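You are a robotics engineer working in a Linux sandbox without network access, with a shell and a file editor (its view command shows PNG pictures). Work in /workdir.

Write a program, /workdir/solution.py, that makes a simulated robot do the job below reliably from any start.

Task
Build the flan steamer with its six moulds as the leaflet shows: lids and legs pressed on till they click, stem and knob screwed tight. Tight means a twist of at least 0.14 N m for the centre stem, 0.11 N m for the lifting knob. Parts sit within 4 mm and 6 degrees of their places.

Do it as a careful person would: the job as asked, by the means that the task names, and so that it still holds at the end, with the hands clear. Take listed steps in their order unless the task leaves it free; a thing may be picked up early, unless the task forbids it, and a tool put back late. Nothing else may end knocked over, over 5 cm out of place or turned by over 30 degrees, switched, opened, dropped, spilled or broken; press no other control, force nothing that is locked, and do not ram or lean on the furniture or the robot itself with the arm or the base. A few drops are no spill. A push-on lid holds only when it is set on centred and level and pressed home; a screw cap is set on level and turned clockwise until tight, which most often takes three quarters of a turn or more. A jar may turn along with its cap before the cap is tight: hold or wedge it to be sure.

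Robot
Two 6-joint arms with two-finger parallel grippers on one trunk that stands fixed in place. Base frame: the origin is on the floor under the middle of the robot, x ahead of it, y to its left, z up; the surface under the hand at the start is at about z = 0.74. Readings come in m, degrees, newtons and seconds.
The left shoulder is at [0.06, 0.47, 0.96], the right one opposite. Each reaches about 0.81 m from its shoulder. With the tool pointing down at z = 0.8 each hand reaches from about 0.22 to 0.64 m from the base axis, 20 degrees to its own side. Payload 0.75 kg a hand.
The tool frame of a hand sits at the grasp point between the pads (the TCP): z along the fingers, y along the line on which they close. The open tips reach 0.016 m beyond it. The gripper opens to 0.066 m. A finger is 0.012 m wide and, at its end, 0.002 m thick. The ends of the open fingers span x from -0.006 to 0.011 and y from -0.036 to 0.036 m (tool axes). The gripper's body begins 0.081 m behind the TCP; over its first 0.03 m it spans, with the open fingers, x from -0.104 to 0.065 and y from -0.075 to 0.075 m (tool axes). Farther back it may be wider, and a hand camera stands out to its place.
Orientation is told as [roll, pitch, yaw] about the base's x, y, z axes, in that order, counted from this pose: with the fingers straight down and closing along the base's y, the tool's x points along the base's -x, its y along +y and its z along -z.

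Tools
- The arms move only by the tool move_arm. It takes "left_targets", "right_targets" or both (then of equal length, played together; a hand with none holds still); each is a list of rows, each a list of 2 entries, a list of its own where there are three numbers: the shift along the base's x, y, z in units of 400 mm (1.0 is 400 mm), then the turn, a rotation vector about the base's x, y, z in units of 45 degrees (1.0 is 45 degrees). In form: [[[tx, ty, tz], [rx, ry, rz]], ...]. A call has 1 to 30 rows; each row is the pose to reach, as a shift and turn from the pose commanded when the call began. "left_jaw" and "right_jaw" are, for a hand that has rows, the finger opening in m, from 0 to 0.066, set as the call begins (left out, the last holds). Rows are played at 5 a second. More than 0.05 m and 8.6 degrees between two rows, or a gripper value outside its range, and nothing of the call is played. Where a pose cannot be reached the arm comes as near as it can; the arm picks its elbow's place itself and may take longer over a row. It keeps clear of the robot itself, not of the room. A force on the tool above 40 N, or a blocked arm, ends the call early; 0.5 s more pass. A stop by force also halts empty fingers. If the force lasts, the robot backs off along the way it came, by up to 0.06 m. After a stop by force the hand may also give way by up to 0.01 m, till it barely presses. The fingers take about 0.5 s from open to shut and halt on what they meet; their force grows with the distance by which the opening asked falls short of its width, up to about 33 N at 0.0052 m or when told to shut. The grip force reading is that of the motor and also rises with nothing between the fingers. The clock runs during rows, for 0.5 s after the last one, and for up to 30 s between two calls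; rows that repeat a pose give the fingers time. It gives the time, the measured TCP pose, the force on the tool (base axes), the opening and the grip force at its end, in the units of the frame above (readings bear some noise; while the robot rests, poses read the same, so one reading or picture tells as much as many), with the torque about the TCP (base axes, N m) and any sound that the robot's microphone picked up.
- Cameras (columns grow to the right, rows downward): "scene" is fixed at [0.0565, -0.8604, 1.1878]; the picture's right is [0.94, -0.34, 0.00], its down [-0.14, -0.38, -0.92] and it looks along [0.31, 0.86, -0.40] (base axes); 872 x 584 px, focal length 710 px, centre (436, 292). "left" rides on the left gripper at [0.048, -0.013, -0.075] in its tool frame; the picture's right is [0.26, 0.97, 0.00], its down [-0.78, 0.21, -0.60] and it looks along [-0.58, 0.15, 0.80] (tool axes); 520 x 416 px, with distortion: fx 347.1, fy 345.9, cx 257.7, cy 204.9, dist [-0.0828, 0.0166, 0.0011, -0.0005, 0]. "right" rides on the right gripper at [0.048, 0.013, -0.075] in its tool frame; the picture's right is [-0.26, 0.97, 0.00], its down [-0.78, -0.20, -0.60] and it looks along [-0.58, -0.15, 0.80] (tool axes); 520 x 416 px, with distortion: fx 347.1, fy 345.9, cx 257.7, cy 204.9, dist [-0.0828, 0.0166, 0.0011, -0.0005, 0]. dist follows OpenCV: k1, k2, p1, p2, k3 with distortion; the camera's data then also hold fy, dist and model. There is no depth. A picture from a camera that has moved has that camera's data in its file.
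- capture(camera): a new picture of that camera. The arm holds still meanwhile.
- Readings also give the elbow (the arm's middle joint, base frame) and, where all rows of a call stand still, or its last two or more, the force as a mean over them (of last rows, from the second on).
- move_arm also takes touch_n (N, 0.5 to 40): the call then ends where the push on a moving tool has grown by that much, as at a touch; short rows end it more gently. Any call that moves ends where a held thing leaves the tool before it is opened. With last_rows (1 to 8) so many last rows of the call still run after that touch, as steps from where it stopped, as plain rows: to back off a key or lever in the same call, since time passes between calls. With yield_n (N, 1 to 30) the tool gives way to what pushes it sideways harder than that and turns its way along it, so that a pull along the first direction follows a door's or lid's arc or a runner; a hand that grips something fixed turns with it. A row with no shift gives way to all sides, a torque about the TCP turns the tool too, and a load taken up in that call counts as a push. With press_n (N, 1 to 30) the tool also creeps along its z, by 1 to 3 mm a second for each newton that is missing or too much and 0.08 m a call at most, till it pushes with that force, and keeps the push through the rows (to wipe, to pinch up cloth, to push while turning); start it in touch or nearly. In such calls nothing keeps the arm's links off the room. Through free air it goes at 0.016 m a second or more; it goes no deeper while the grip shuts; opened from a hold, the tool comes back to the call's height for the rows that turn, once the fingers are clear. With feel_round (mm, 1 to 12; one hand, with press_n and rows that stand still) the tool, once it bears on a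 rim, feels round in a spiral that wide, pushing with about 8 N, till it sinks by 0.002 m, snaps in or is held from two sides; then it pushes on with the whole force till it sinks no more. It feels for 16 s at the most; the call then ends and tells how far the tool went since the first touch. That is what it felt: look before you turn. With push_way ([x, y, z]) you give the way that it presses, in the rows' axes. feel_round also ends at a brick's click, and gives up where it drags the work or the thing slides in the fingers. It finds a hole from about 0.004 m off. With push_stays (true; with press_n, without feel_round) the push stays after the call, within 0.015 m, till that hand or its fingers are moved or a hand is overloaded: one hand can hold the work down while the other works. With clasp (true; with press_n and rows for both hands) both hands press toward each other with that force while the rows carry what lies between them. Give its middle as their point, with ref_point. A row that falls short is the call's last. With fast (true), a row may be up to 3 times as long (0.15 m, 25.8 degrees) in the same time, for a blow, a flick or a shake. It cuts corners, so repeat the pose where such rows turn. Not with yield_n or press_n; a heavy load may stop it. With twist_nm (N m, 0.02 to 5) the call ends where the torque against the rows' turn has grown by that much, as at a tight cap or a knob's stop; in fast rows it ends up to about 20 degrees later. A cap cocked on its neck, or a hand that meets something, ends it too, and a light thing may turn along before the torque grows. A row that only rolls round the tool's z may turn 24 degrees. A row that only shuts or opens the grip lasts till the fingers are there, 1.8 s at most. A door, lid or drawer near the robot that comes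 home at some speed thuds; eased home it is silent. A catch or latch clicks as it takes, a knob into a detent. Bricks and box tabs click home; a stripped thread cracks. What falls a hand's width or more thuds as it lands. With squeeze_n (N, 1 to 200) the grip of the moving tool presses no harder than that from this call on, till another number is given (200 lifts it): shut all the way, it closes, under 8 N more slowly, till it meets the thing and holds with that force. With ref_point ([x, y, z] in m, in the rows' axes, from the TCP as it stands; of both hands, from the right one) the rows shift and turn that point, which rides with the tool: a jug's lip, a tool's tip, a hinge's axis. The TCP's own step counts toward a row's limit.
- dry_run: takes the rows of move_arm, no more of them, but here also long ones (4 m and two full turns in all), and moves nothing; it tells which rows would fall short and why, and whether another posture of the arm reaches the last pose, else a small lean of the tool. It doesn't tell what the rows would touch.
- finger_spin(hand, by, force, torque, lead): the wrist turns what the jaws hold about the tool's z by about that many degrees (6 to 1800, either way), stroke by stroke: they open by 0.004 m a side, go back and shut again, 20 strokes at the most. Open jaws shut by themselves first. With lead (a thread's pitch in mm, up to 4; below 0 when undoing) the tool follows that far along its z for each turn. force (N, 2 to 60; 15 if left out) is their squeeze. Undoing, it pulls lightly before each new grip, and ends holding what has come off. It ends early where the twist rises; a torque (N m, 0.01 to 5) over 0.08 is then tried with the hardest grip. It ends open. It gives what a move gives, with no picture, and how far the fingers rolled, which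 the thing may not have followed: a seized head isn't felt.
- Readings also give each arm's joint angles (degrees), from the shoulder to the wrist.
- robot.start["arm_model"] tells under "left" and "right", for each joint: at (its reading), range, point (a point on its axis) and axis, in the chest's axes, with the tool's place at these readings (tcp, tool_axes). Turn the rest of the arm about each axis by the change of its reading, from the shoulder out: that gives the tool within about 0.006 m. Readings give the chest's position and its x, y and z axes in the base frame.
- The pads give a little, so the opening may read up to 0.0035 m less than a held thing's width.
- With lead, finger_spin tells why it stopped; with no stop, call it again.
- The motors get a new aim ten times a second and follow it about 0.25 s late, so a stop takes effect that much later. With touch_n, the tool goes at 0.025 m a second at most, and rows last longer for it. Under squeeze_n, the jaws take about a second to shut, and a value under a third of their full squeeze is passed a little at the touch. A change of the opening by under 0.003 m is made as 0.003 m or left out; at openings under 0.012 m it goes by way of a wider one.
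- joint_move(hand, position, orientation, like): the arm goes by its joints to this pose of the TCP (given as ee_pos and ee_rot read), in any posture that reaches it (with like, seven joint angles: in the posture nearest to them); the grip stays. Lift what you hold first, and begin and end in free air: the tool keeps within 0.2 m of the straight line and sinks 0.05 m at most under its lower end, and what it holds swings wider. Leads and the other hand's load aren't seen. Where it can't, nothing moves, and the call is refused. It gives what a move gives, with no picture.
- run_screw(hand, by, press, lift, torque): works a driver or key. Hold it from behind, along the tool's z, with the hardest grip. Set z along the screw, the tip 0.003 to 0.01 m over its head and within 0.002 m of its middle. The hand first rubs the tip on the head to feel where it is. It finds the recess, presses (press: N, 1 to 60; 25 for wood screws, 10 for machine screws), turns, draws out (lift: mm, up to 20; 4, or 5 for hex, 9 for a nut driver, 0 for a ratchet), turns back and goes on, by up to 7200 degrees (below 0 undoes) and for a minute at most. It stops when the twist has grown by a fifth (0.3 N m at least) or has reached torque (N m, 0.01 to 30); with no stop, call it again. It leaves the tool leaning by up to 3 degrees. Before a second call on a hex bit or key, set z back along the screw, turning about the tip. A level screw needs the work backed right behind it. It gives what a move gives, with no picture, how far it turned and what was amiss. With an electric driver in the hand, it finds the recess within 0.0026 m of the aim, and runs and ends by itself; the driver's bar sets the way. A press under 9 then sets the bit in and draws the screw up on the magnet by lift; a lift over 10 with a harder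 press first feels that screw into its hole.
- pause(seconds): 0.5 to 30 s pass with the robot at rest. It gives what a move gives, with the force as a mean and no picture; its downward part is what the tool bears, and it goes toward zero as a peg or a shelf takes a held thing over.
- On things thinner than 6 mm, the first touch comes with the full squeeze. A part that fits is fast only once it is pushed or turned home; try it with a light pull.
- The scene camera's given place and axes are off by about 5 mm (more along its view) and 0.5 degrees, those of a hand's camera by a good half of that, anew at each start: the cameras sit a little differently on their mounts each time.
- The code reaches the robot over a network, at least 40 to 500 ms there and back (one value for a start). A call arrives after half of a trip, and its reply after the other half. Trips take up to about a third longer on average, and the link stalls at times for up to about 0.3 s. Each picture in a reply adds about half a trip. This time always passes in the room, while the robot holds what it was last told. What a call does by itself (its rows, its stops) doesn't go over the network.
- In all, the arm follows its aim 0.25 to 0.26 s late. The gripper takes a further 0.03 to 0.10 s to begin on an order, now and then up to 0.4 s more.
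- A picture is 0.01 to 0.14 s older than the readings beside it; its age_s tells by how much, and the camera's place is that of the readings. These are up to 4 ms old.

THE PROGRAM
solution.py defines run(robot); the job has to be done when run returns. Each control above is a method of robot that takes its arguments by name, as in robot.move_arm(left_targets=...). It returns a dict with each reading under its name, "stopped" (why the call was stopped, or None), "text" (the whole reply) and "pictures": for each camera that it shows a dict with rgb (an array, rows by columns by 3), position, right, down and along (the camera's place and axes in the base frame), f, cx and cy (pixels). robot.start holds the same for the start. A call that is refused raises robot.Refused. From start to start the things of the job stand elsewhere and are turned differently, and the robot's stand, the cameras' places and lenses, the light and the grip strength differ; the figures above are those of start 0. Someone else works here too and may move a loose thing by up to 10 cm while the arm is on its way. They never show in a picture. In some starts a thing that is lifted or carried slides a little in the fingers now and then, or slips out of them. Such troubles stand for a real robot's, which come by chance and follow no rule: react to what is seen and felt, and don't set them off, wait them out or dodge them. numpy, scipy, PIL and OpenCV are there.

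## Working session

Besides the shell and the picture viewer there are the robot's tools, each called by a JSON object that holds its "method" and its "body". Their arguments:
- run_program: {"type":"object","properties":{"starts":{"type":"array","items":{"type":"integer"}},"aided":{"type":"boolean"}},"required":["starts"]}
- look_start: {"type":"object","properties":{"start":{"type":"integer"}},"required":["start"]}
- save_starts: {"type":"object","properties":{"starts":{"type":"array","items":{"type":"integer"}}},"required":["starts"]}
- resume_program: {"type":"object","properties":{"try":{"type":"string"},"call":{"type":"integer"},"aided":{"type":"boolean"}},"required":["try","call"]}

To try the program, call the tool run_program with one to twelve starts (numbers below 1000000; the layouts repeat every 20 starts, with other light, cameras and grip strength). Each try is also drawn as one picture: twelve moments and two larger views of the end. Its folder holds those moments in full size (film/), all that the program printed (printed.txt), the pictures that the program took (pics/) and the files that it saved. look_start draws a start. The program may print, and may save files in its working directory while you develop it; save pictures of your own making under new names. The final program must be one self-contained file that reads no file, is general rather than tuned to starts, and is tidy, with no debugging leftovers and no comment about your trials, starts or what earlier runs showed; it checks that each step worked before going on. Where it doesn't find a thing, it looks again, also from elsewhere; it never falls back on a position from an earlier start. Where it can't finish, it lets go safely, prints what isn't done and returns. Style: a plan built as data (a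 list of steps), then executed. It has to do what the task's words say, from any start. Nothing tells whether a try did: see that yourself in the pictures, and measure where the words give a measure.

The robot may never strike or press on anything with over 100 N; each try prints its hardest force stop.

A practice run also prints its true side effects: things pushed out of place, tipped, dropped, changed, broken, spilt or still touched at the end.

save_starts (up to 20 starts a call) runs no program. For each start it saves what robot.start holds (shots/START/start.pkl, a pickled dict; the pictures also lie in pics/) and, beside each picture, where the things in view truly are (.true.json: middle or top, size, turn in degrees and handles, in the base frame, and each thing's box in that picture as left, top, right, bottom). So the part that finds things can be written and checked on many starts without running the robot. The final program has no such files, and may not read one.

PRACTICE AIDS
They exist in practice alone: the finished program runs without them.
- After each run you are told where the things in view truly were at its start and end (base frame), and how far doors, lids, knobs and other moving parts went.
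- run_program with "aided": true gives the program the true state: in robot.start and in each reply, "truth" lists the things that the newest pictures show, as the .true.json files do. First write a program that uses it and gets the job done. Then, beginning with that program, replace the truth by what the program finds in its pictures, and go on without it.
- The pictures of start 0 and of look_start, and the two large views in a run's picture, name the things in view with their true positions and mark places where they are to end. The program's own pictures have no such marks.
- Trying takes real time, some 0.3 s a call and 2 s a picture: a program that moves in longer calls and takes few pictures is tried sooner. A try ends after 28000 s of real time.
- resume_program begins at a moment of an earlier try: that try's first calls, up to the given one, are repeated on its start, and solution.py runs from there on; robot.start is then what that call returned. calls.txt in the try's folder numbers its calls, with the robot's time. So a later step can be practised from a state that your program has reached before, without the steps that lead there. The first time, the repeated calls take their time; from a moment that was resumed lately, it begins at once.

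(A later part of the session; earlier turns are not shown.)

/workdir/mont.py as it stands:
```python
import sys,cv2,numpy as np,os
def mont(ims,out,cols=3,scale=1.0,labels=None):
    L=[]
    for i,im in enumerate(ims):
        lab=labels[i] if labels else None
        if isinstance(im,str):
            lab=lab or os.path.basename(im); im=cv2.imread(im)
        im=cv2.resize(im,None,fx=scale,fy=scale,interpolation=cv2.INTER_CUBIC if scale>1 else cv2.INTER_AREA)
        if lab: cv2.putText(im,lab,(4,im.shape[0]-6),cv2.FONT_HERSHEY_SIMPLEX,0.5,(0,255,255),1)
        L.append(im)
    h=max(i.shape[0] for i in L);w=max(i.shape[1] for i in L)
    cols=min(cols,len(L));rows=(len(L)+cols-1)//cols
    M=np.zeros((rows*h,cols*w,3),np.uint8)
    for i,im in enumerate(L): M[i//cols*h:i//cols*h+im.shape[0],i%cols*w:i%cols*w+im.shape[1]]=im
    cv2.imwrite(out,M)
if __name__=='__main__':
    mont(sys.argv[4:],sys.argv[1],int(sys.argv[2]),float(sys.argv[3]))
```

{"method": "run_program", "body": {"starts": [118,119,124,125,126,127,128,129,130,131,132,133]}}

```text
start 118: the program ran to its end; ended at 1381 s after 707 calls; force stops 0; side effects: none; picture: runs/053_start118/film.png
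truly, at the start (base frame, m): steamer base middle [0.575, 0.071, 0.753], turned -106.0 degrees; pudding mould middle [0.598, 0.444, 0.765], turned 109.0 degrees; pudding mould middle [0.792, 0.36, 0.761], turned -170.0 degrees; pudding mould middle [0.611, 0.25, 0.765], turned -92.0 degrees; pudding mould middle [0.497, 0.46, 0.765], turned 15.0 degrees; pudding mould middle [0.514, 0.342, 0.765], turned -92.0 degrees; pudding mould middle [0.524, 0.238, 0.765], turned 82.0 degrees; steamer shelf middle [0.589, -0.155, 0.756], turned -90.0 degrees; mould lid middle [0.415, 0.437, 0.755], turned -92.0 degrees; mould lid middle [0.412, 0.345, 0.755], turned -92.0 degrees; mould lid middle [0.409, 0.253, 0.755], turned -92.0 degrees; mould lid middle [0.423, -0.113, 0.755], turned -90.0 degrees; mould lid middle [0.423, -0.205, 0.755], turned -90.0 degrees; mould lid middle [0.405, -0.287, 0.755], turned -173.0 degrees; shelf leg middle [0.645, -0.273, 0.782], turned -90.0 degrees; shelf leg middle [0.61, -0.317, 0.782], turned -90.0 degrees
truly, at the end (base frame, m): steamer base middle [0.413, 0.038, 0.753], turned -98.0 degrees; pudding mould middle [0.433, -0.01, 0.845], turned 39.0 degrees; pudding mould middle [0.362, 0.045, 0.845], turned -141.0 degrees; pudding mould middle [0.445, 0.079, 0.845], turned 179.0 degrees; pudding mould middle [0.433, -0.01, 0.774], turned -45.0 degrees; pudding mould middle [0.446, 0.079, 0.774], turned -139.0 degrees; pudding mould middle [0.362, 0.046, 0.774], turned 39.0 degrees; steamer shelf middle [0.413, 0.038, 0.833], turned -98.0 degrees; mould lid middle [0.446, 0.079, 0.8], turned -144.0 degrees; mould lid middle [0.362, 0.046, 0.8], turned -128.0 degrees; mould lid middle [0.445, 0.079, 0.871], turned -99.0 degrees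; mould lid middle [0.362, 0.045, 0.871], turned -173.0 degrees; mould lid middle [0.433, -0.01, 0.871], turned -66.0 degrees; mould lid middle [0.433, -0.01, 0.8], turned 179.0 degrees; shelf leg middle [0.371, -0.015, 0.792], turned -53.0 degrees; shelf leg middle [0.388, 0.101, 0.792], turned -143.0 degrees
set_up base: a base is not where it was
The steamer is built.

start 119: the program ran to its end; ended at 1159 s after 677 calls; force stops 0; side effects: none; picture: runs/053_start119/film.png
truly, at the start (base frame, m): steamer base middle [0.457, -0.075, 0.753], turned -112.0 degrees; pudding mould middle [0.505, 0.312, 0.765], turned -56.0 degrees; pudding mould middle [0.541, 0.225, 0.765], turned 7.0 degrees; pudding mould middle [0.521, 0.077, 0.765], turned -52.0 degrees; pudding mould middle [0.272, 0.377, 0.761], turned -177.0 degrees; pudding mould middle [0.464, 0.193, 0.765], turned -177.0 degrees; pudding mould middle [0.404, 0.083, 0.765], turned -34.0 degrees; steamer shelf middle [0.489, -0.305, 0.756], turned -90.0 degrees; mould lid middle [0.3, 0.285, 0.755], turned 2.0 degrees; mould lid middle [0.323, 0.195, 0.755], turned -90.0 degrees; mould lid middle [0.323, 0.103, 0.755], turned -90.0 degrees; mould lid middle [0.323, -0.263, 0.755], turned -90.0 degrees; mould lid middle [0.323, -0.355, 0.755], turned -90.0 degrees; mould lid middle [0.468, -0.534, 0.751], turned -7.0 degrees; shelf leg middle [0.545, -0.423, 0.782], turned -90.0 degrees; shelf leg middle [0.51, -0.467, 0.782], turned -90.0 degrees
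truly, at the end (base frame, m): steamer base middle [0.305, -0.048, 0.753], turned -93.0 degrees; pudding mould middle [0.254, -0.046, 0.774], turned -129.0 degrees; pudding mould middle [0.254, -0.045, 0.845], turned 13.0 degrees; pudding mould middle [0.334, -0.005, 0.845], turned -102.0 degrees; pudding mould middle [0.33, -0.094, 0.774], turned 126.0 degrees; pudding mould middle [0.329, -0.095, 0.845], turned -53.0 degrees; steamer shelf middle [0.305, -0.048, 0.833], turned -93.0 degrees; mould lid middle [0.334, -0.004, 0.8], turned -31.0 degrees; mould lid middle [0.334, -0.005, 0.871], turned -108.0 degrees; mould lid middle [0.254, -0.045, 0.871], turned 148.0 degrees; mould lid middle [0.254, -0.046, 0.8], turned -78.0 degrees; mould lid middle [0.33, -0.094, 0.8], turned -137.0 degrees; mould lid middle [0.329, -0.095, 0.871], turned 49.0 degrees; shelf leg middle [0.269, -0.105, 0.792], turned -33.0 degrees; shelf leg middle [0.374, -0.051, 0.792], turned -46.0 degrees; shelf leg middle [0.275, 0.012, 0.792], turned -78.0 degrees
put_on lid: a lid is not where it was
The steamer is built.

start 124: the program ran to its end; ended at 1169 s after 665 calls; force stops 0; side effects: none; picture: runs/053_start124/film.png
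truly, at the start (base frame, m): steamer base middle [0.492, 0.008, 0.753], turned -90.0 degrees; pudding mould middle [0.753, 0.375, 0.761], turned -146.0 degrees; pudding mould middle [0.575, 0.295, 0.765], turned -90.0 degrees; pudding mould middle [0.592, 0.198, 0.765], turned -180.0 degrees; pudding mould middle [0.499, 0.376, 0.765], turned 94.0 degrees; pudding mould middle [0.364, 0.377, 0.765], turned 178.0 degrees; pudding mould middle [0.472, 0.186, 0.765], turned 110.0 degrees; steamer shelf middle [0.54, -0.205, 0.756], turned -90.0 degrees; mould lid middle [0.342, 0.473, 0.751], turned -62.0 degrees; mould lid middle [0.429, 0.291, 0.755], turned 76.0 degrees; mould lid middle [0.373, 0.203, 0.755], turned -90.0 degrees; mould lid middle [0.373, -0.163, 0.755], turned -90.0 degrees; mould lid middle [0.373, -0.255, 0.755], turned -90.0 degrees; mould lid middle [0.405, -0.356, 0.755], turned -142.0 degrees; shelf leg middle [0.595, -0.323, 0.782], turned -90.0 degrees; shelf leg middle [0.56, -0.367, 0.782], turned -90.0 degrees
truly, at the end (base frame, m): steamer base middle [0.355, -0.025, 0.753], turned -91.0 degrees; pudding mould middle [0.303, -0.023, 0.845], turned 176.0 degrees; pudding mould middle [0.38, -0.07, 0.845], turned -142.0 degrees; pudding mould middle [0.383, 0.019, 0.845], turned 114.0 degrees; pudding mould middle [0.382, 0.02, 0.774], turned 39.0 degrees; pudding mould middle [0.38, -0.07, 0.774], turned 125.0 degrees; pudding mould middle [0.304, -0.024, 0.774], turned 70.0 degrees; steamer shelf middle [0.355, -0.025, 0.833], turned -92.0 degrees; mould lid middle [0.382, 0.02, 0.8], turned 161.0 degrees; mould lid middle [0.383, 0.019, 0.871], turned 58.0 degrees; mould lid middle [0.303, -0.023, 0.871], turned -106.0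 degrees; mould lid middle [0.38, -0.07, 0.871], turned 58.0 degrees; mould lid middle [0.304, -0.024, 0.8], turned -62.0 degrees; mould lid middle [0.38, -0.07, 0.8], turned 112.0 degrees; shelf leg middle [0.321, -0.083, 0.792], turned -46.0 degrees; shelf leg middle [0.323, 0.035, 0.792], turned -34.0 degrees
The steamer is built.

start 125: the program ran to its end; ended at 1286 s after 655 calls; force stops 0; side effects: none; picture: runs/053_start125/film.png
truly, at the start (base frame, m): steamer base middle [0.505, -0.066, 0.753], turned -94.0 degrees; pudding mould middle [0.525, 0.335, 0.765], turned -90.0 degrees; pudding mould middle [0.523, 0.174, 0.765], turned 75.0 degrees; pudding mould middle [0.611, 0.265, 0.761], turned -81.0 degrees; pudding mould middle [0.425, 0.335, 0.765], turned -90.0 degrees; pudding mould middle [0.425, 0.245, 0.765], turned -90.0 degrees; pudding mould middle [0.399, 0.13, 0.765], turned -100.0 degrees; steamer shelf middle [0.489, -0.255, 0.756], turned -90.0 degrees; mould lid middle [0.274, 0.424, 0.751], turned -94.0 degrees; mould lid middle [0.334, 0.297, 0.755], turned 55.0 degrees; mould lid middle [0.323, 0.153, 0.755], turned -90.0 degrees; mould lid middle [0.323, -0.213, 0.755], turned -90.0 degrees; mould lid middle [0.323, -0.305, 0.755], turned -90.0 degrees; mould lid middle [0.358, -0.411, 0.755], turned 177.0 degrees; shelf leg middle [0.545, -0.373, 0.782], turned -90.0 degrees; shelf leg middle [0.51, -0.417, 0.782], turned -90.0 degrees
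truly, at the end (base frame, m): steamer base middle [0.308, -0.022, 0.753], turned -91.0 degrees; pudding mould middle [0.333, -0.068, 0.845], turned -139.0 degrees; pudding mould middle [0.257, -0.021, 0.845], turned 73.0 degrees; pudding mould middle [0.335, 0.023, 0.845], turned -167.0 degrees; pudding mould middle [0.334, -0.067, 0.774], turned -146.0 degrees; pudding mould middle [0.257, -0.022, 0.774], turned -128.0 degrees; pudding mould middle [0.335, 0.022, 0.774], turned -125.0 degrees; steamer shelf middle [0.308, -0.022, 0.833], turned -91.0 degrees; mould lid middle [0.335, 0.022, 0.8], turned -141.0 degrees; mould lid middle [0.335, 0.023, 0.871], turned 24.0 degrees; mould lid middle [0.257, -0.021, 0.871], turned -136.0 degrees; mould lid middle [0.333, -0.068, 0.871], turned -61.0 degrees; mould lid middle [0.257, -0.022, 0.8], turned -46.0 degrees; mould lid middle [0.334, -0.067, 0.8], turned 72.0 degrees; shelf leg middle [0.377, -0.023, 0.792], turned -31.0 degrees; shelf leg middle [0.276, 0.037, 0.792], turned -121.0 degrees
The steamer is built.

start 126: the program ran to its end; ended at 1247 s after 682 calls; force stops 0; side effects: none; picture: runs/053_start126/film.png
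truly, at the start (base frame, m): steamer base middle [0.536, 0.0, 0.753], turned -102.0 degrees; pudding mould middle [0.753, 0.394, 0.761], turned -83.0 degrees; pudding mould middle [0.567, 0.353, 0.765], turned -8.0 degrees; pudding mould middle [0.683, 0.305, 0.761], turned 76.0 degrees; pudding mould middle [0.449, 0.276, 0.765], turned 80.0 degrees; pudding mould middle [0.464, 0.475, 0.761], turned -110.0 degrees; pudding mould middle [0.49, 0.178, 0.765], turned -76.0 degrees; steamer shelf middle [0.54, -0.205, 0.756], turned -90.0 degrees; mould lid middle [0.373, 0.387, 0.755], turned -90.0 degrees; mould lid middle [0.373, 0.295, 0.755], turned -90.0 degrees; mould lid middle [0.373, 0.203, 0.755], turned -90.0 degrees; mould lid middle [0.373, -0.163, 0.755], turned -90.0 degrees; mould lid middle [0.373, -0.255, 0.755], turned -90.0 degrees; mould lid middle [0.351, -0.361, 0.755], turned 127.0 degrees; shelf leg middle [0.595, -0.323, 0.782], turned -90.0 degrees; shelf leg middle [0.56, -0.367, 0.782], turned -90.0 degrees
truly, at the end (base frame, m): steamer base middle [0.354, -0.024, 0.753], turned -87.0 degrees; pudding mould middle [0.303, -0.027, 0.845], turned -130.0 degrees; pudding mould middle [0.378, 0.022, 0.774], turned 47.0 degrees; pudding mould middle [0.303, -0.028, 0.774], turned -111.0 degrees; steamer shelf middle [0.354, -0.025, 0.833], turned -87.0 degrees; mould lid middle [0.378, 0.022, 0.8], turned -134.0 degrees; mould lid middle [0.303, -0.028, 0.8], turned -117.0 degrees; mould lid middle [0.378, 0.022, 0.871], turned -102.0 degrees; mould lid middle [0.303, -0.027, 0.871], turned 48.0 degrees; shelf leg middle [0.324, -0.085, 0.792], turned -42.0 degrees; shelf leg middle [0.317, 0.032, 0.792], turned -28.0 degrees;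 centre stem middle [0.355, -0.024, 0.831], turned -57.0 degrees; lifting knob middle [0.355, -0.024, 0.912], turned -92.0 degrees; blue parts tray middle [0.475, 0.295, 0.746], turned -90.0 degrees; blue spares tray middle [0.475, -0.255, 0.749], turned -90.0 degrees
The steamer is built.

start 127: the program ran to its end; ended at 1241 s after 666 calls; force stops 0; side effects: none; picture: runs/053_start127/film.png
truly, at the start (base frame, m): steamer base middle [0.446, -0.019, 0.753], turned -84.0 degrees; pudding mould middle [0.475, 0.335, 0.765], turned -90.0 degrees; pudding mould middle [0.475, 0.245, 0.765], turned -90.0 degrees; pudding mould middle [0.475, 0.155, 0.765], turned -90.0 degrees; pudding mould middle [0.38, 0.359, 0.765], turned -110.0 degrees; pudding mould middle [0.55, 0.421, 0.761], turned 92.0 degrees; pudding mould middle [0.372, 0.135, 0.765], turned -62.0 degrees; steamer shelf middle [0.44, -0.255, 0.756], turned -90.0 degrees; mould lid middle [0.273, 0.337, 0.755], turned -90.0 degrees; mould lid middle [0.268, -0.222, 0.755], turned 101.0 degrees; mould lid middle [0.273, -0.305, 0.755], turned -90.0 degrees; mould lid middle [0.273, -0.397, 0.755], turned -90.0 degrees; shelf leg middle [0.495, -0.373, 0.782], turned -90.0 degrees; shelf leg middle [0.46, -0.417, 0.782], turned -90.0 degrees; shelf leg middle [0.425, -0.373, 0.782], turned -90.0 degrees; centre stem middle [0.375, -0.417, 0.822], turned -90.0 degrees
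truly, at the end (base frame, m): steamer base middle [0.298, -0.016, 0.753], turned -90.0 degrees; pudding mould middle [0.247, -0.016, 0.774], turned -130.0 degrees; pudding mould middle [0.264, -0.116, 0.766], turned 144.0 degrees; pudding mould middle [0.324, 0.029, 0.845], turned -158.0 degrees; pudding mould middle [0.324, -0.062, 0.774], turned -169.0 degrees; pudding mould middle [0.246, -0.016, 0.845], turned 59.0 degrees; pudding mould middle [0.325, 0.029, 0.774], turned -79.0 degrees; steamer shelf middle [0.298, -0.016, 0.833], turned -90.0 degrees; mould lid middle [0.325, 0.029, 0.8], turned -123.0 degrees; mould lid middle [0.324, 0.029, 0.871], turned -93.0 degrees; mould lid middle [0.246, -0.016, 0.871], turned -152.0 degrees; mould lid middle [0.246, -0.135, 0.772], turned 89.0 degrees; mould lid middle [0.247, -0.016, 0.8], turned -45.0 degrees; mould lid middle [0.324, -0.062, 0.8], turned -104.0 degrees; shelf leg middle [0.264, -0.075, 0.792], turned -46.0 degrees; shelf leg middle [0.367, -0.016, 0.792], turned -34.0 degrees
Stopped: not in place any more: lid. Not done: inspect steamer

start 128: the program ran to its end; ended at 1203 s after 660 calls; force stops 0; side effects: none; picture: runs/053_start128/film.png
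truly, at the start (base frame, m): steamer base middle [0.516, 0.094, 0.753], turned -86.0 degrees; pudding mould middle [0.598, 0.426, 0.765], turned -160.0 degrees; pudding mould middle [0.663, 0.334, 0.761], turned 100.0 degrees; pudding mould middle [0.604, 0.248, 0.765], turned -19.0 degrees; pudding mould middle [0.512, 0.358, 0.765], turned 37.0 degrees; pudding mould middle [0.43, 0.518, 0.761], turned -91.0 degrees; pudding mould middle [0.449, 0.227, 0.765], turned 11.0 degrees; steamer shelf middle [0.54, -0.155, 0.756], turned -90.0 degrees; mould lid middle [0.373, 0.437, 0.755], turned -90.0 degrees; mould lid middle [0.414, 0.355, 0.755], turned 12.0 degrees; mould lid middle [0.373, 0.253, 0.755], turned -90.0 degrees; mould lid middle [0.373, -0.113, 0.755], turned -90.0 degrees; mould lid middle [0.373, -0.205, 0.755], turned -90.0 degrees; mould lid middle [0.369, -0.383, 0.751], turned 103.0 degrees; shelf leg middle [0.595, -0.273, 0.782], turned -90.0 degrees; shelf leg middle [0.56, -0.317, 0.782], turned -90.0 degrees
truly, at the end (base frame, m): steamer base middle [0.37, 0.025, 0.753], turned -92.0 degrees; pudding mould middle [0.396, -0.02, 0.845], turned 129.0 degrees; pudding mould middle [0.319, 0.027, 0.845], turned 44.0 degrees; pudding mould middle [0.398, 0.07, 0.845], turned -98.0 degrees; pudding mould middle [0.319, 0.026, 0.774], turned -15.0 degrees; pudding mould middle [0.396, -0.021, 0.774], turned -163.0 degrees; steamer shelf middle [0.37, 0.025, 0.833], turned -92.0 degrees; mould lid middle [0.397, 0.069, 0.8], turned -137.0 degrees; mould lid middle [0.319, 0.026, 0.8], turned -19.0 degrees; mould lid middle [0.398, 0.07, 0.871], turned -121.0 degrees; mould lid middle [0.319, 0.027, 0.871], turned 149.0 degrees; mould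 lid middle [0.396, -0.02, 0.871], turned -76.0 degrees; mould lid middle [0.396, -0.021, 0.8], turned 163.0 degrees; shelf leg middle [0.335, -0.033, 0.792], turned -74.0 degrees; shelf leg middle [0.338, 0.085, 0.792], turned 164.0 degrees; shelf leg middle [0.438, 0.023, 0.792], turned 73.0 degrees
put_on lid: a lid is not where it was
The steamer is built.

start 129: the program ran to its end; ended at 1146 s after 632 calls; force stops 0; side effects: none; picture: runs/053_start129/film.png
truly, at the start (base frame, m): steamer base middle [0.45, -0.028, 0.753], turned -114.0 degrees; pudding mould middle [0.53, 0.358, 0.765], turned -172.0 degrees; pudding mould middle [0.712, 0.222, 0.761], turned -180.0 degrees; pudding mould middle [0.532, 0.252, 0.765], turned -94.0 degrees; pudding mould middle [0.316, 0.42, 0.761], turned 104.0 degrees; pudding mould middle [0.453, 0.222, 0.765], turned 87.0 degrees; pudding mould middle [0.457, 0.124, 0.765], turned -65.0 degrees; steamer shelf middle [0.489, -0.255, 0.756], turned -90.0 degrees; mould lid middle [0.418, 0.321, 0.755], turned 11.0 degrees; mould lid middle [0.312, 0.242, 0.755], turned -90.0 degrees; mould lid middle [0.312, 0.15, 0.755], turned -90.0 degrees; mould lid middle [0.323, -0.213, 0.755], turned -90.0 degrees; mould lid middle [0.291, -0.484, 0.751], turned -88.0 degrees; mould lid middle [0.317, -0.299, 0.755], turned -154.0 degrees; shelf leg middle [0.545, -0.373, 0.782], turned -90.0 degrees; shelf leg middle [0.51, -0.417, 0.782], turned -90.0 degrees
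truly, at the end (base frame, m): steamer base middle [0.3, -0.025, 0.753], turned -83.0 degrees; pudding mould middle [0.321, 0.023, 0.774], turned 140.0 degrees; pudding mould middle [0.32, 0.023, 0.845], turned 123.0 degrees; pudding mould middle [0.332, -0.067, 0.845], turned -125.0 degrees; pudding mould middle [0.332, -0.066, 0.774], turned 54.0 degrees; pudding mould middle [0.249, -0.032, 0.774], turned 70.0 degrees; pudding mould middle [0.249, -0.031, 0.845], turned -45.0 degrees; steamer shelf middle [0.3, -0.025, 0.833], turned -83.0 degrees; mould lid middle [0.32, 0.023, 0.871], turned -41.0 degrees; mould lid middle [0.321, 0.023, 0.8], turned -99.0 degrees; mould lid middle [0.249, -0.031, 0.871], turned -143.0 degrees; mould lid middle [0.332, -0.067, 0.871], turned -68.0 degrees; mould lid middle [0.332, -0.066, 0.8], turned 40.0 degrees; mould lid middle [0.249, -0.032, 0.8], turned -117.0 degrees; shelf leg middle [0.274, -0.088, 0.792], turned -38.0 degrees; shelf leg middle [0.368, -0.017, 0.792], turned -23.0 degrees
put_on lid: a lid is not where it was
The steamer is built.

start 130: the program ran to its end; ended at 1183 s after 611 calls; force stops 0; side effects: none; picture: runs/053_start130/film.png
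truly, at the start (base frame, m): steamer base middle [0.432, -0.038, 0.753], turned -114.0 degrees; pudding mould middle [0.589, 0.33, 0.761], turned 114.0 degrees; pudding mould middle [0.473, 0.275, 0.765], turned -145.0 degrees; pudding mould middle [0.475, 0.126, 0.765], turned -165.0 degrees; pudding mould middle [0.398, 0.426, 0.761], turned -121.0 degrees; pudding mould middle [0.376, 0.275, 0.765], turned -157.0 degrees; pudding mould middle [0.356, 0.146, 0.765], turned 134.0 degrees; steamer shelf middle [0.439, -0.255, 0.756], turned -90.0 degrees; mould lid middle [0.265, 0.266, 0.755], turned -121.0 degrees; mould lid middle [0.296, 0.425, 0.751], turned -166.0 degrees; mould lid middle [0.273, 0.153, 0.755], turned -90.0 degrees; mould lid middle [0.273, -0.213, 0.755], turned -90.0 degrees; mould lid middle [0.273, -0.305, 0.755], turned -90.0 degrees; mould lid middle [0.288, -0.481, 0.751], turned -95.0 degrees; shelf leg middle [0.495, -0.373, 0.782], turned -90.0 degrees; shelf leg middle [0.46, -0.417, 0.782], turned -90.0 degrees
truly, at the end (base frame, m): steamer base middle [0.298, -0.023, 0.753], turned -90.0 degrees; pudding mould middle [0.324, 0.023, 0.845], turned 20.0 degrees; pudding mould middle [0.325, -0.067, 0.845], turned 174.0 degrees; pudding mould middle [0.247, -0.022, 0.845], turned -159.0 degrees; pudding mould middle [0.325, -0.067, 0.774], turned -175.0 degrees; pudding mould middle [0.247, -0.023, 0.774], turned 178.0 degrees; pudding mould middle [0.325, 0.023, 0.774], turned 111.0 degrees; steamer shelf middle [0.298, -0.022, 0.833], turned -90.0 degrees; mould lid middle [0.324, 0.023, 0.871], turned -165.0 degrees; mould lid middle [0.325, 0.023, 0.8], turned -166.0 degrees; mould lid middle [0.247, -0.022, 0.871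], turned -164.0 degrees; mould lid middle [0.325, -0.067, 0.871], turned -105.0 degrees; mould lid middle [0.247, -0.023, 0.8], turned -60.0 degrees; mould lid middle [0.325, -0.067, 0.8], turned 42.0 degrees; shelf leg middle [0.265, -0.082, 0.792], turned -44.0 degrees; shelf leg middle [0.367, -0.022, 0.792], turned -32.0 degrees
The steamer is built.

start 131: the program ran to its end; ended at 1178 s after 642 calls; force stops 0; side effects: none; picture: runs/053_start131/film.png
truly, at the start (base frame, m): steamer base middle [0.505, -0.011, 0.753], turned -79.0 degrees; pudding mould middle [0.5, 0.332, 0.765], turned 98.0 degrees; pudding mould middle [0.61, 0.25, 0.761], turned -128.0 degrees; pudding mould middle [0.555, 0.143, 0.765], turned -48.0 degrees; pudding mould middle [0.425, 0.335, 0.765], turned -90.0 degrees; pudding mould middle [0.418, 0.213, 0.765], turned 139.0 degrees; pudding mould middle [0.434, 0.131, 0.765], turned 96.0 degrees; steamer shelf middle [0.489, -0.255, 0.756], turned -90.0 degrees; mould lid middle [0.367, 0.42, 0.751], turned -147.0 degrees; mould lid middle [0.323, 0.245, 0.755], turned -90.0 degrees; mould lid middle [0.323, 0.153, 0.755], turned -90.0 degrees; mould lid middle [0.323, -0.213, 0.755], turned -90.0 degrees; mould lid middle [0.31, -0.305, 0.755], turned -44.0 degrees; mould lid middle [0.323, -0.397, 0.755], turned -90.0 degrees; shelf leg middle [0.545, -0.373, 0.782], turned -90.0 degrees; shelf leg middle [0.51, -0.417, 0.782], turned -90.0 degrees
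truly, at the end (base frame, m): steamer base middle [0.311, -0.029, 0.753], turned -91.0 degrees; pudding mould middle [0.338, 0.016, 0.774], turned 42.0 degrees; pudding mould middle [0.337, 0.016, 0.845], turned -116.0 degrees; pudding mould middle [0.337, -0.074, 0.774], turned -142.0 degrees; pudding mould middle [0.26, -0.027, 0.774], turned 101.0 degrees; pudding mould middle [0.336, -0.075, 0.845], turned 71.0 degrees; steamer shelf middle [0.311, -0.029, 0.833], turned -91.0 degrees; mould lid middle [0.338, 0.016, 0.8], turned 167.0 degrees; mould lid middle [0.337, 0.016, 0.871], turned -107.0 degrees; mould lid middle [0.259, -0.028, 0.871], turned -151.0 degrees; mould lid middle [0.336, -0.075, 0.871], turned -61.0 degrees; mould lid middle [0.26, -0.027, 0.8], turned -16.0 degrees; mould lid middle [0.337, -0.074, 0.8], turned -105.0 degrees; shelf leg middle [0.276, -0.087, 0.792], turned -46.0 degrees; shelf leg middle [0.38, -0.03, 0.792], turned -48.0 degrees; shelf leg middle [0.279, 0.031, 0.792], turned -121.0 degrees
put_on shelf: a part slipped out
The steamer is built.

start 132: the program ran to its end; ended at 1112 s after 625 calls; force stops 0; side effects: none; picture: runs/053_start132/film.png
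truly, at the start (base frame, m): steamer base middle [0.412, -0.071, 0.753], turned -96.0 degrees; pudding mould middle [0.475, 0.285, 0.765], turned -90.0 degrees; pudding mould middle [0.567, 0.169, 0.761], turned -8.0 degrees; pudding mould middle [0.462, 0.155, 0.765], turned -93.0 degrees; pudding mould middle [0.372, 0.295, 0.765], turned -15.0 degrees; pudding mould middle [0.498, 0.376, 0.761], turned 47.0 degrees; pudding mould middle [0.375, 0.105, 0.765], turned -90.0 degrees; steamer shelf middle [0.44, -0.305, 0.756], turned -90.0 degrees; mould lid middle [0.273, 0.287, 0.755], turned -90.0 degrees; mould lid middle [0.273, 0.195, 0.755], turned -90.0 degrees; mould lid middle [0.273, 0.103, 0.755], turned -90.0 degrees; mould lid middle [0.273, -0.263, 0.755], turned -90.0 degrees; shelf leg middle [0.495, -0.423, 0.782], turned -90.0 degrees; shelf leg middle [0.46, -0.467, 0.782], turned -90.0 degrees; shelf leg middle [0.425, -0.423, 0.782], turned -90.0 degrees; centre stem middle [0.375, -0.467, 0.822], turned -90.0 degrees
truly, at the end (base frame, m): steamer base middle [0.306, -0.041, 0.753], turned -92.0 degrees; pudding mould middle [0.334, 0.002, 0.774], turned -128.0 degrees; pudding mould middle [0.334, 0.003, 0.845], turned -76.0 degrees; pudding mould middle [0.254, -0.039, 0.845], turned -104.0 degrees; pudding mould middle [0.331, -0.088, 0.774], turned -58.0 degrees; pudding mould middle [0.255, -0.039, 0.774], turned 10.0 degrees; pudding mould middle [0.33, -0.087, 0.845], turned -116.0 degrees; steamer shelf middle [0.306, -0.041, 0.833], turned -92.0 degrees; mould lid middle [0.334, 0.002, 0.8], turned -138.0 degrees; mould lid middle [0.334, 0.003, 0.871], turned -78.0 degrees; mould lid middle [0.254, -0.039, 0.871], turned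 133.0 degrees; mould lid middle [0.33, -0.087, 0.871], turned -62.0 degrees; mould lid middle [0.255, -0.039, 0.8], turned -145.0 degrees; mould lid middle [0.331, -0.088, 0.8], turned -121.0 degrees; shelf leg middle [0.275, 0.019, 0.792], turned -31.0 degrees; shelf leg middle [0.374, -0.044, 0.792], turned -77.0 degrees
The steamer is built.

start 133: the program ran to its end; ended at 1147 s after 643 calls; force stops 0; side effects: none; picture: runs/053_start133/film.png
truly, at the start (base frame, m): steamer base middle [0.484, -0.045, 0.753], turned -108.0 degrees; pudding mould middle [0.619, 0.371, 0.761], turned 106.0 degrees; pudding mould middle [0.506, 0.305, 0.765], turned 25.0 degrees; pudding mould middle [0.537, 0.153, 0.765], turned -70.0 degrees; pudding mould middle [0.425, 0.335, 0.765], turned -90.0 degrees; pudding mould middle [0.41, 0.426, 0.761], turned -171.0 degrees; pudding mould middle [0.441, 0.143, 0.765], turned -71.0 degrees; steamer shelf middle [0.489, -0.255, 0.756], turned -90.0 degrees; mould lid middle [0.338, 0.335, 0.755], turned -102.0 degrees; mould lid middle [0.356, 0.235, 0.755], turned 178.0 degrees; mould lid middle [0.323, 0.153, 0.755], turned -90.0 degrees; mould lid middle [0.3, -0.22, 0.755], turned 16.0 degrees; mould lid middle [0.323, -0.305, 0.755], turned -90.0 degrees; mould lid middle [0.323, -0.397, 0.755], turned -90.0 degrees; shelf leg middle [0.545, -0.373, 0.782], turned -90.0 degrees; shelf leg middle [0.51, -0.417, 0.782], turned -90.0 degrees
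truly, at the end (base frame, m): steamer base middle [0.312, -0.019, 0.753], turned -89.0 degrees; pudding mould middle [0.26, -0.02, 0.845], turned 93.0 degrees; pudding mould middle [0.338, 0.026, 0.774], turned -11.0 degrees; pudding mould middle [0.338, 0.026, 0.845], turned -122.0 degrees; pudding mould middle [0.26, -0.02, 0.774], turned -142.0 degrees; pudding mould middle [0.339, -0.064, 0.774], turned 140.0 degrees; pudding mould middle [0.338, -0.063, 0.845], turned -94.0 degrees; steamer shelf middle [0.311, -0.019, 0.833], turned -89.0 degrees; mould lid middle [0.338, 0.026, 0.8], turned -133.0 degrees; mould lid middle [0.338, 0.026, 0.871], turned 164.0 degrees; mould lid middle [0.26, -0.02, 0.871], turned -149.0 degrees; mould lid middle [0.338, -0.063, 0.871], turned 47.0 degrees; mould lid middle [0.26, -0.02, 0.8], turned -59.0 degrees; mould lid middle [0.339, -0.064, 0.8], turned -118.0 degrees; shelf leg middle [0.279, -0.079, 0.792], turned -44.0 degrees; shelf leg middle [0.277, 0.039, 0.792], turned -28.0 degrees
set_up base: a base is not where it was
The steamer is built.
```

```bash
cd /workdir; grep -c thud runs/0[345]*/log.txt | grep -v ":0"; grep -n -B32 -A12 "thud" runs/053_start127/log.txt | cut -c1-150
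```

```text
runs/039_start64/log.txt:1
runs/053_start127/log.txt:1
461- 574 1022s    sight base 18 s2.0 0.67 [297.7 -16.6 738.3]
462- 576 1024s    sight knob 1 s0.1 0.61 [ 2.1  0.2 28.1]
463- 576 1024s    sight base 18 s2.0 0.66 [297.8 -16.5 738.3]
464- 578 1027s   settled [ 0.6 -0.1  1. ] q [64 33 64 -2 80  4]
465- 579 1034s   sunk [ 1.2 -1.1  0.2] push 3.6
466- 580 1034s    sight knob 1 s0.1 0.63 [ 2.1  0.2 28.1]
467- 580 1034s    sight base 18 s2.0 0.65 [297.7 -16.3 738.4]
468- 580 1034s   in [2.3 0.7 5.3] tilt 0.9 push 3.6
469- 584 1038s    sight base 18 s2.0 0.65 [297.4 -16.5 738.4]
470- 584 1038s    sight knob 1 s0.0 0.76 [  2.1  -1.3 152.8]
471- 584 1038s   seated [ 1.7 -1.8 -0.2]
472- 584 1038s ===== tighten knob cpu 167
473- 586 1045s    sight base 18 s2.0 0.69 [296.9 -17.2 738.4]
474- 586 1045s    sight knob 1 s0.4 0.85 [  3.3  -2.  152.4]
475- 587 1046s    roll -0 q6 -131 twist -0.01 push -0 z 975.0
476- 590 1051s   settled [-0.   0.3 -0.6] q [  63   33   65   -1   79 -131]
477- 591 1052s   closed 38.5
478- 592 1053s    bear 9 push 17.9 [298.1 -17.1 934.2]
479- 593 1059s    roll 291 q6 160 twist 0.02 push 12 z 933.2
480- 596 1062s    sight base 18 s2.0 0.57 [297.5 -17.6 738.3]
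481- 596 1062s    sight knob 1 s0.4 0.66 [  3.7  -1.  151.3]
482- 597 1066s    roll -315 q6 -155 twist -0.01 push 1 z 934.7
483- 597 1066s   settled [ 0.  -0.5  1.3] q [  63   33   65   -1   79 -155]
484- 598 1068s   closed 38.5
485- 599 1069s    bear 9 push 18.1 [298.2 -17.4 934.5]
486- 600 1075s    roll 315 q6 159 twist 0.00 push 8 z 933.5
487- 603 1078s    sight base 18 s2.0 0.60 [297.5 -17.7 738.3]
488- 603 1078s    sight knob 1 s0.4 0.71 [  4.   -1.  150.6]
489- 604 1082s    roll -315 q6 -155 twist 0.00 push 0 z 934.3
490- 606 1085s   settled [ 0.3 -0.2  0.5] q [  63   34   65   -1   79 -156]
491- 607 1086s   closed 38.5
492- 608 1087s    bear 9 push 17.9 [298.1 -17.4 933. ]
493:  #609 move_arm   heard: thud
494- 609 1093s    roll 316 q6 160 twist 0.03 push 12 z 932.0
495- 612 1096s    sight base 18 s2.0 0.48 [297.5 -17.8 738.3]
496- 612 1096s    sight base 18 s7.0 0.46 [297.5 -17.8 738.3]
497- 612 1096s    sight base 18 s20.0 0.47 [297.5 -17.8 738.3]
498- 612 1096s    sight knob 1 s0.4 0.73 [  5.1  -1.9 150. ]
499- 613 1104s    roll -315 q6 -155 twist 0.01 push -1 z 933.5
500- 619 1112s   settled [ 0.4 -0.5 -0.5] q [  63   34   65   -1   79 -155]
501- 620 1113s   closed 38.5
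502- 621 1114s    bear 9 push 19.1 [298.9 -17.5 931.3]
503- 622 1121s    roll 315 q6 160 twist 0.04 push 12 z 930.3
504- 625 1123s    sight base 18 s2.0 0.49 [297.1 -18.1 738.1]
505- 625 1123s    sight base 18 s7.0 0.49 [297.1 -18.1 738.1]
```

```bash
cd /workdir && R=runs/053_start127; sed -n '/===== put_on shelf/,/===== put_on mould/p' $R/log.txt | grep -v "sight base\|roll 2 " | cut -c1-110; sed -n '505,$p' $R/log.txt | grep -v "sight base\|roll 2 " | cut -c1-110 | head -40; python mont.py tmp/m1.jpg 3 1 $R/v0584.jpg $R/v0586.jpg $R/v0596.jpg $R/v0603.jpg $R/v0612.jpg $R/v0625.jpg
```

```text
 297  509s ===== put_on shelf cpu 107
 297  509s take shelf right [ 436.  -258.2  744.1] yaw 44 lean 0 
 300  514s    sight shelf 1 s3.0 0.83 [ 436.5 -258.7  744.1]
 302  517s    sight shelf 1 s0.7 0.81 [ 436.4 -258.8  744.1]
 302  517s   settled [0.9 0.1 1.4] q [ 30  34 100   0  44 -18]
 303  518s   closed 21.1
 304  520s  insert [298.5 -16.9 819.5] yaw 44 lean 0
 307  525s    sight shelf 1 s0.1 0.71 [ 3.4 -0.  26.3]
 309  527s    sight shelf 1 s0.1 0.73 [ 3.4 -0.  26.3]
 314  533s   settled [-0.1 -0.  -0. ] q [63 38 72 -1 68 15]
 315  540s   sunk [-0.5 -1.7 -0.9] push 0.1
 316  540s    sight shelf 1 s0.1 0.71 [ 3.4  0.  26.3]
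 317  542s   in [ 0.1 -0.7  0.7] tilt 0.5 push 8.7
 321  546s    sight shelf 1 s0.0 0.76 [ 0.4 -0.2 81.7]
 321  546s   seated [ 0.4 -0.2  0.7]
 321  546s ===== put_on stem cpu 110
 321  546s take stem right [ 369.  -419.4  743.9] yaw -0 lean 0 
 324  553s    sight stem 1 s3.0 0.81 [ 368.9 -419.7  743.9]
 326  555s    sight stem 1 s0.7 0.65 [ 368.9 -419.5  743.9]
 326  555s   settled [-0.2  0.4  0.8] q [ 10   3 124  -1  50   7]
 327  556s   closed 22.9
 328  558s  insert [298.2 -18.3 752.5] yaw 0 lean -0
 331  564s    sight stem 1 s0.1 0.59 [  2.6  -0.  129.8]
 333  566s    sight stem 1 s0.1 0.52 [  2.5   0.  129.7]
 333  566s    sight stem 1 s3.0 0.54 [  2.6  -0.  129.8]
 333  566s    sight stem 1 s2.5 0.54 [  2.6  -0.  129.8]
 333  566s   settled [-0.1  0.1 -0.6] q [63 33 57 -1 88  0]
 334  577s   sunk [ 0.6 -1.8  2.4] push 1.8
 335  577s    sight stem 1 s0.1 0.48 [  2.5   0.  129.7]
 335  577s    sight stem 1 s3.0 0.55 [  2.5   0.  129.7]
 335  577s    sight stem 1 s2.5 0.57 [  2.5   0.  129.7]
 335  577s    sight stem 1 s1.0 0.55 [  2.5   0.  130.3]
 335  577s    sight stem 1 s1.0 0.56 [  1.3   0.  132.7]
 335  577s    sight stem 1 s1.0 0.56 [ -2.6   0.  127.7]
 335  577s    sight stem 1 s1.0 0.49 [  6.8   0.  133.8]
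 337  586s    sight stem 1 s0.1 0.53 [  2.5   0.  129.9]
 337  586s    sight stem 1 s3.0 0.60 [  2.5   0.  129.7]
 337  586s    sight stem 1 s2.5 0.59 [  2.5   0.  129.7]
 337  586s   settled [-0.  -0.1  1.4] q [63 36 68 -1 74  0]
 338  599s   sunk [1.9 1.  7. ] push 16.6
 339  599s    sight stem 1 s0.1 0.57 [  2.5   0.1 129.8]
 339  599s    sight stem 1 s3.0 0.57 [  2.5   0.  129.9]
 339  599s    sight stem 1 s2.5 0.57 [  2.5   0.  129.9]
 341  606s    sight stem 1 s0.1 0.60 [  2.6   0.1 129.7]
 343  609s   settled [ 0.1 -0.6 -0.1] q [63 36 68 -1 75  0]
 344  616s   sunk [-1.1 -1.3 -0.4] push 1.1
 345  616s    sight stem 1 s0.1 0.47 [  2.6   0.1 129.7]
 345  616s    sight stem 1 s3.0 0.59 [  1.    0.2 129.7]
 346  621s   in [0.8 0.1 4.2] tilt 0.2 push 2.9
 350  625s    sight stem 1 s0.0 0.55 [-0.  -0.2 18.2]
 350  625s   seated [-0.2 -0.1  0.4]
 350  625s ===== tighten stem cpu 139
 352  632s    sight stem 1 s0.4 0.67 [ 0.1  0.1 18.6]
 353  634s    roll -0 q6 -136 twist 0.03 push 2 z 925.9
 354  635s   settled [-0.5  0.2  0. ] q [  63   36   71   -1   71 -136]
 355  637s   closed 22.6
 356  638s    bear 9 push 17.5 [297.2 -17.3 885.4]
 357  644s    roll 296 q6 160 twist 0.04 push 12 z 884.9
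 360  647s    sight stem 1 s0.4 0.59 [ 0.1 -0.3 17.5]
 361  651s    roll -315 q6 -155 twist -0.05 push 0 z 886.2
 365  656s   settled [0.2 0.6 1.4] q [  63   36   71   -1   72 -155]
 366  657s   closed 22.9
 367  658s    bear 9 push 16.1 [298.3 -17.5 885.9]
 368  665s    roll 315 q6 159 twist 0.05 push 10 z 884.9
 371  667s    sight stem 1 s0.4 0.57 [ 0.3 -0.3 16.2]
 372  672s    roll -315 q6 -155 twist 0.00 push -1 z 885.5
 376  677s   settled [ 0.  -0.   0.3] q [  63   36   71   -1   71 -156]
 377  678s   closed 22.2
 378  679s    bear 9 push 13.6 [298.2 -17.9 883.6]
 379  687s    roll 316 q6 160 twist -0.01 push 10 z 882.4
 382  689s    sight stem 1 s0.4 0.54 [ 0.4 -0.  15.4]
 383  694s    roll -315 q6 -155 twist 0.01 push 0 z 882.6
 383  694s   settled [0.5 0.3 0.3] q [  63   36   71   -1   71 -155]
 384  695s   closed 22.9
 385  696s    bear 9 push 14.7 [298.4 -17.8 882.5]
 386  702s    roll 315 q6 159 twist 0.03 push 13 z 881.3
 389  705s    sight stem 1 s0.4 0.50 [ 0.6  0.1 15.2]
 390  709s    roll -315 q6 -155 twist -0.02 push -1 z 882.3
 390  709s   settled [0.4 0.3 0.2] q [  63   36   71    0   72 -155]
 391  710s   closed 22.2
 392  712s    bear 9 push 17.3 [298.5 -17.8 882.3]
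  #393 move_arm STOP stopped in row 21 (right hand): the torque grew by the amount asked; the commanded pose i
 394  717s    roll 316 q6 49 twist -0.03 push 0 z 881.5
 395  718s    bear 9 push 18.1 [297.5 -18.4 881.3]
 406  732s ===== put_on mould cpu 142
 625 1123s    sight knob 1 s0.4 0.74 [  5.   -2.1 149.4]
 626 1132s    roll -315 q6 -155 twist -0.01 push 1 z 930.1
 626 1132s   settled [-0.3 -0.5 -1.2] q [  63   34   66   -1   79 -155]
 627 1133s   closed 38.5
 628 1134s    bear 9 push 15.5 [298.2 -18.1 929.9]
 629 1141s    roll 315 q6 160 twist -0.01 push 13 z 929.1
 632 1144s    sight knob 1 s0.4 0.71 [  4.7  -2.2 148.6]
 633 1153s    roll -315 q6 -155 twist 0.02 push -0 z 929.8
 636 1156s   settled [0.4 0.  0.8] q [  63   34   66   -1   79 -155]
 637 1157s   closed 38.5
 638 1159s    bear 9 push 17.4 [299.  -17.8 931.1]
 639 1166s    roll 315 q6 159 twist 0.00 push 12 z 930.2
 642 1168s    sight knob 1 s0.4 0.72 [  4.6  -2.3 147.8]
 643 1177s    roll -315 q6 -155 twist 0.00 push -2 z 931.5
 644 1178s   settled [0.2 0.6 0.8] q [  63   34   66   -1   79 -156]
 645 1179s   closed 38.5
 646 1181s    bear 9 push 17.5 [299.  -17.4 930.2]
  #647 move_arm STOP stopped in row 28 (right hand): the torque grew by the amount asked; the commanded pose i
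 648 1188s    roll 316 q6 131 twist 0.00 push 5 z 929.1
 649 1189s    bear 9 push 17.4 [297.5 -17.  929. ]
 658 1200s ===== inspect steamer cpu 190
 661 1208s    sight shelf 1 s0.0 0.55 [ 0.2 -0.  81.7]
 661 1208s    sight lid 1 s0.0 0.73 [ 0.4 -0.7 36. ]
 661 1208s    sight lid 1 s0.0 0.62 [ 0.   0.5 36.1]
 661 1208s    sight lid 1 s0.0 0.09 [ 0.5 -0.3 35.8]
 661 1208s    sight lid 1 s0.0 0.78 [ 0.1  0.  36. ]
 661 1208s    sight lid 1 s0.0 0.74 [ 0.4  0.1 36.2]
 661 1208s    sight lid 1 s0.0 0.71 [ 0.6  0.1 36.1]
 661 1208s    sight mould 1 s0.0 None [-51.6   0.3  13.4]
 661 1208s    sight mould 1 s0.0 None [26.5 45.3  3.2]
 661 1208s    sight mould 1 s0.0 None [ 25.9 -44.8   2.7]
 661 1208s    sight mould 1 s0.0 None [26.  45.3 13.3]
 661 1208s    sight mould 1 s0.0 None [-52.6   0.    3.1]
 661 1208s    sight mould 1 s0.0 None [ 25.8 -45.2  13.1]
 661 1208s    sight stem 1 s0.0 0.39 [-0.   0.1 14.9]
 661 1208s    sight knob 1 s0.0 0.80 [  4.6  -2.4 147.8]
 661 1208s    sight leg 1 s0.0 None [-34.2  58.9  13.3]
 661 1208s    sight leg 1 s0.0 0.63 [-34.2 -58.9  13.4]
 661 1208s    sight leg 1 s0.0 None [68.2  0.3 13.6]
 663 1217s    sight shelf 1 s0.0 0.56 [ 0.2 -0.  81.7]
```

View /workdir/tmp/m1.jpg

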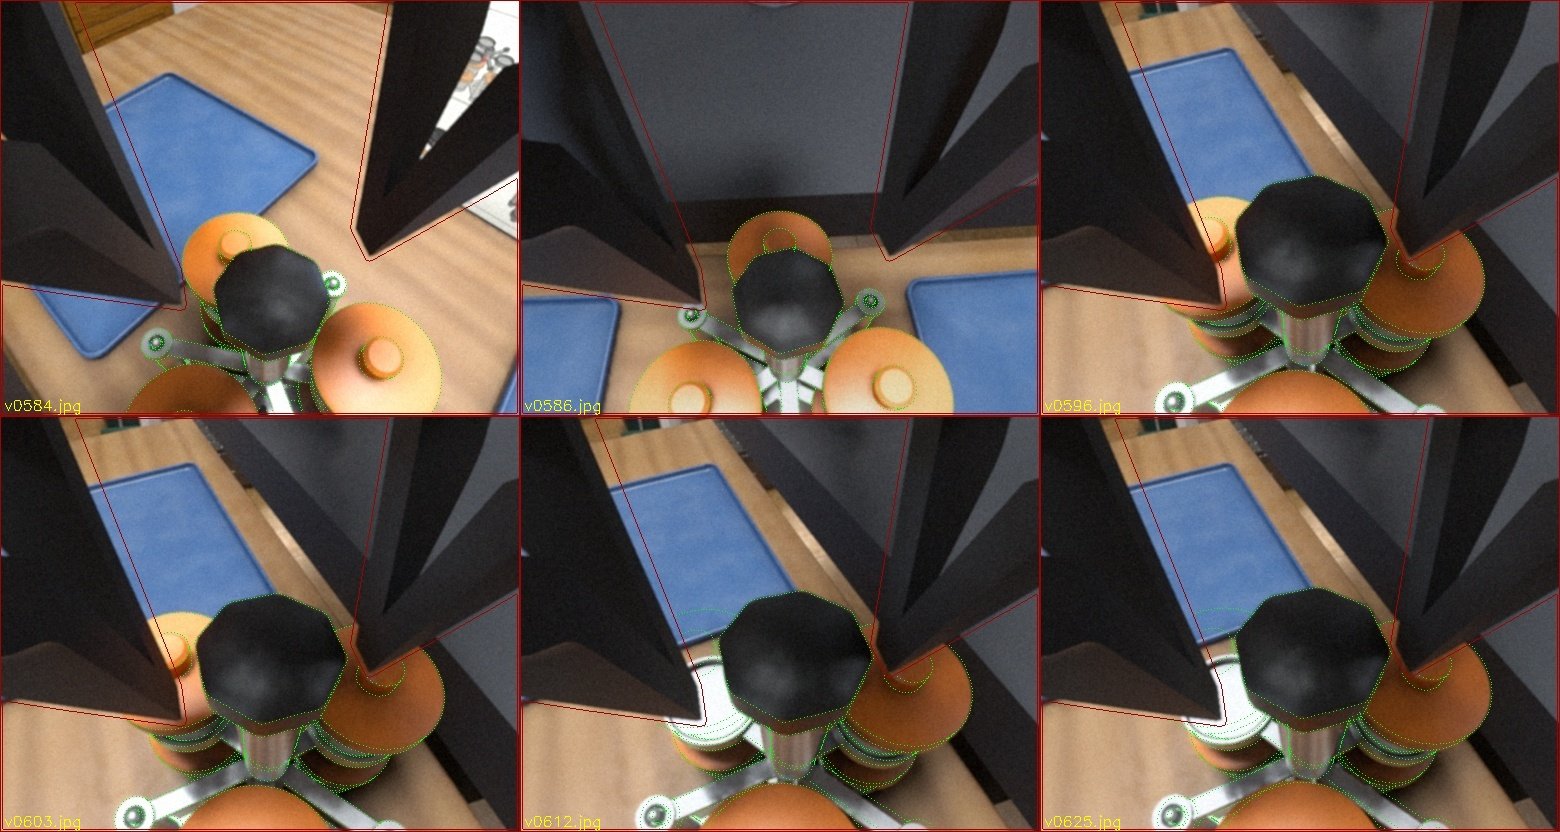

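```bash
cd /workdir; cat > solution.py <<'E'
def run(robot):
    for i in range(6):
        r = robot.pause(seconds=1.5)
        print(r["t"], r["right_force"], [l for l in r["text"].splitlines() if l.startswith("heard")])
E
```

```text
(no output)
```

{"method": "resume_program", "body": {"try": "053_start127", "call": 608}}

```text
start 127: the program ran to its end; ended at 1100 s after 6 calls; force stops 0; side effects: flan knob is still touched; picture: runs/054_start127/film.png
truly, at the start (base frame, m): steamer base middle [0.446, -0.019, 0.753], turned -84.0 degrees; pudding mould middle [0.475, 0.335, 0.765], turned -90.0 degrees; pudding mould middle [0.475, 0.245, 0.765], turned -90.0 degrees; pudding mould middle [0.475, 0.155, 0.765], turned -90.0 degrees; pudding mould middle [0.38, 0.359, 0.765], turned -110.0 degrees; pudding mould middle [0.55, 0.421, 0.761], turned 92.0 degrees; pudding mould middle [0.372, 0.135, 0.765], turned -62.0 degrees; steamer shelf middle [0.44, -0.255, 0.756], turned -90.0 degrees; mould lid middle [0.273, 0.337, 0.755], turned -90.0 degrees; mould lid middle [0.268, -0.222, 0.755], turned 101.0 degrees; mould lid middle [0.273, -0.305, 0.755], turned -90.0 degrees; mould lid middle [0.273, -0.397, 0.755], turned -90.0 degrees; shelf leg middle [0.495, -0.373, 0.782], turned -90.0 degrees; shelf leg middle [0.46, -0.417, 0.782], turned -90.0 degrees; shelf leg middle [0.425, -0.373, 0.782], turned -90.0 degrees; centre stem middle [0.375, -0.417, 0.822], turned -90.0 degrees
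truly, at the end (base frame, m): steamer base middle [0.298, -0.015, 0.753], turned -89.0 degrees; pudding mould middle [0.247, -0.017, 0.774], turned -129.0 degrees; pudding mould middle [0.325, -0.059, 0.845], turned -123.0 degrees; pudding mould middle [0.324, 0.031, 0.845], turned -155.0 degrees; pudding mould middle [0.326, -0.059, 0.774], turned -169.0 degrees; pudding mould middle [0.247, -0.016, 0.845], turned 62.0 degrees; pudding mould middle [0.324, 0.03, 0.774], turned -76.0 degrees; steamer shelf middle [0.298, -0.015, 0.833], turned -89.0 degrees; mould lid middle [0.324, 0.03, 0.8], turned -120.0 degrees; mould lid middle [0.324, 0.031, 0.871], turned -89.0 degrees; mould lid middle [0.247, -0.016, 0.871], turned -149.0 degrees; mould lid middle [0.325, -0.059, 0.871], turned 131.0 degrees; mould lid middle [0.247, -0.017, 0.8], turned -44.0 degrees; mould lid middle [0.326, -0.059, 0.8], turned -104.0 degrees; shelf leg middle [0.266, -0.075, 0.792], turned -45.0 degrees; shelf leg middle [0.367, -0.014, 0.792], turned -33.0 degrees
1089.0 [3.4, 6.0, 17.1] []
1091.1 [3.0, 5.8, 17.2] []
1093.3 [3.5, 5.1, 16.1] []
1095.4 [2.9, 5.0, 15.2] []
1097.5 [2.9, 3.8, 15.1] []
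1099.6 [2.6, 3.9, 15.6] []
```

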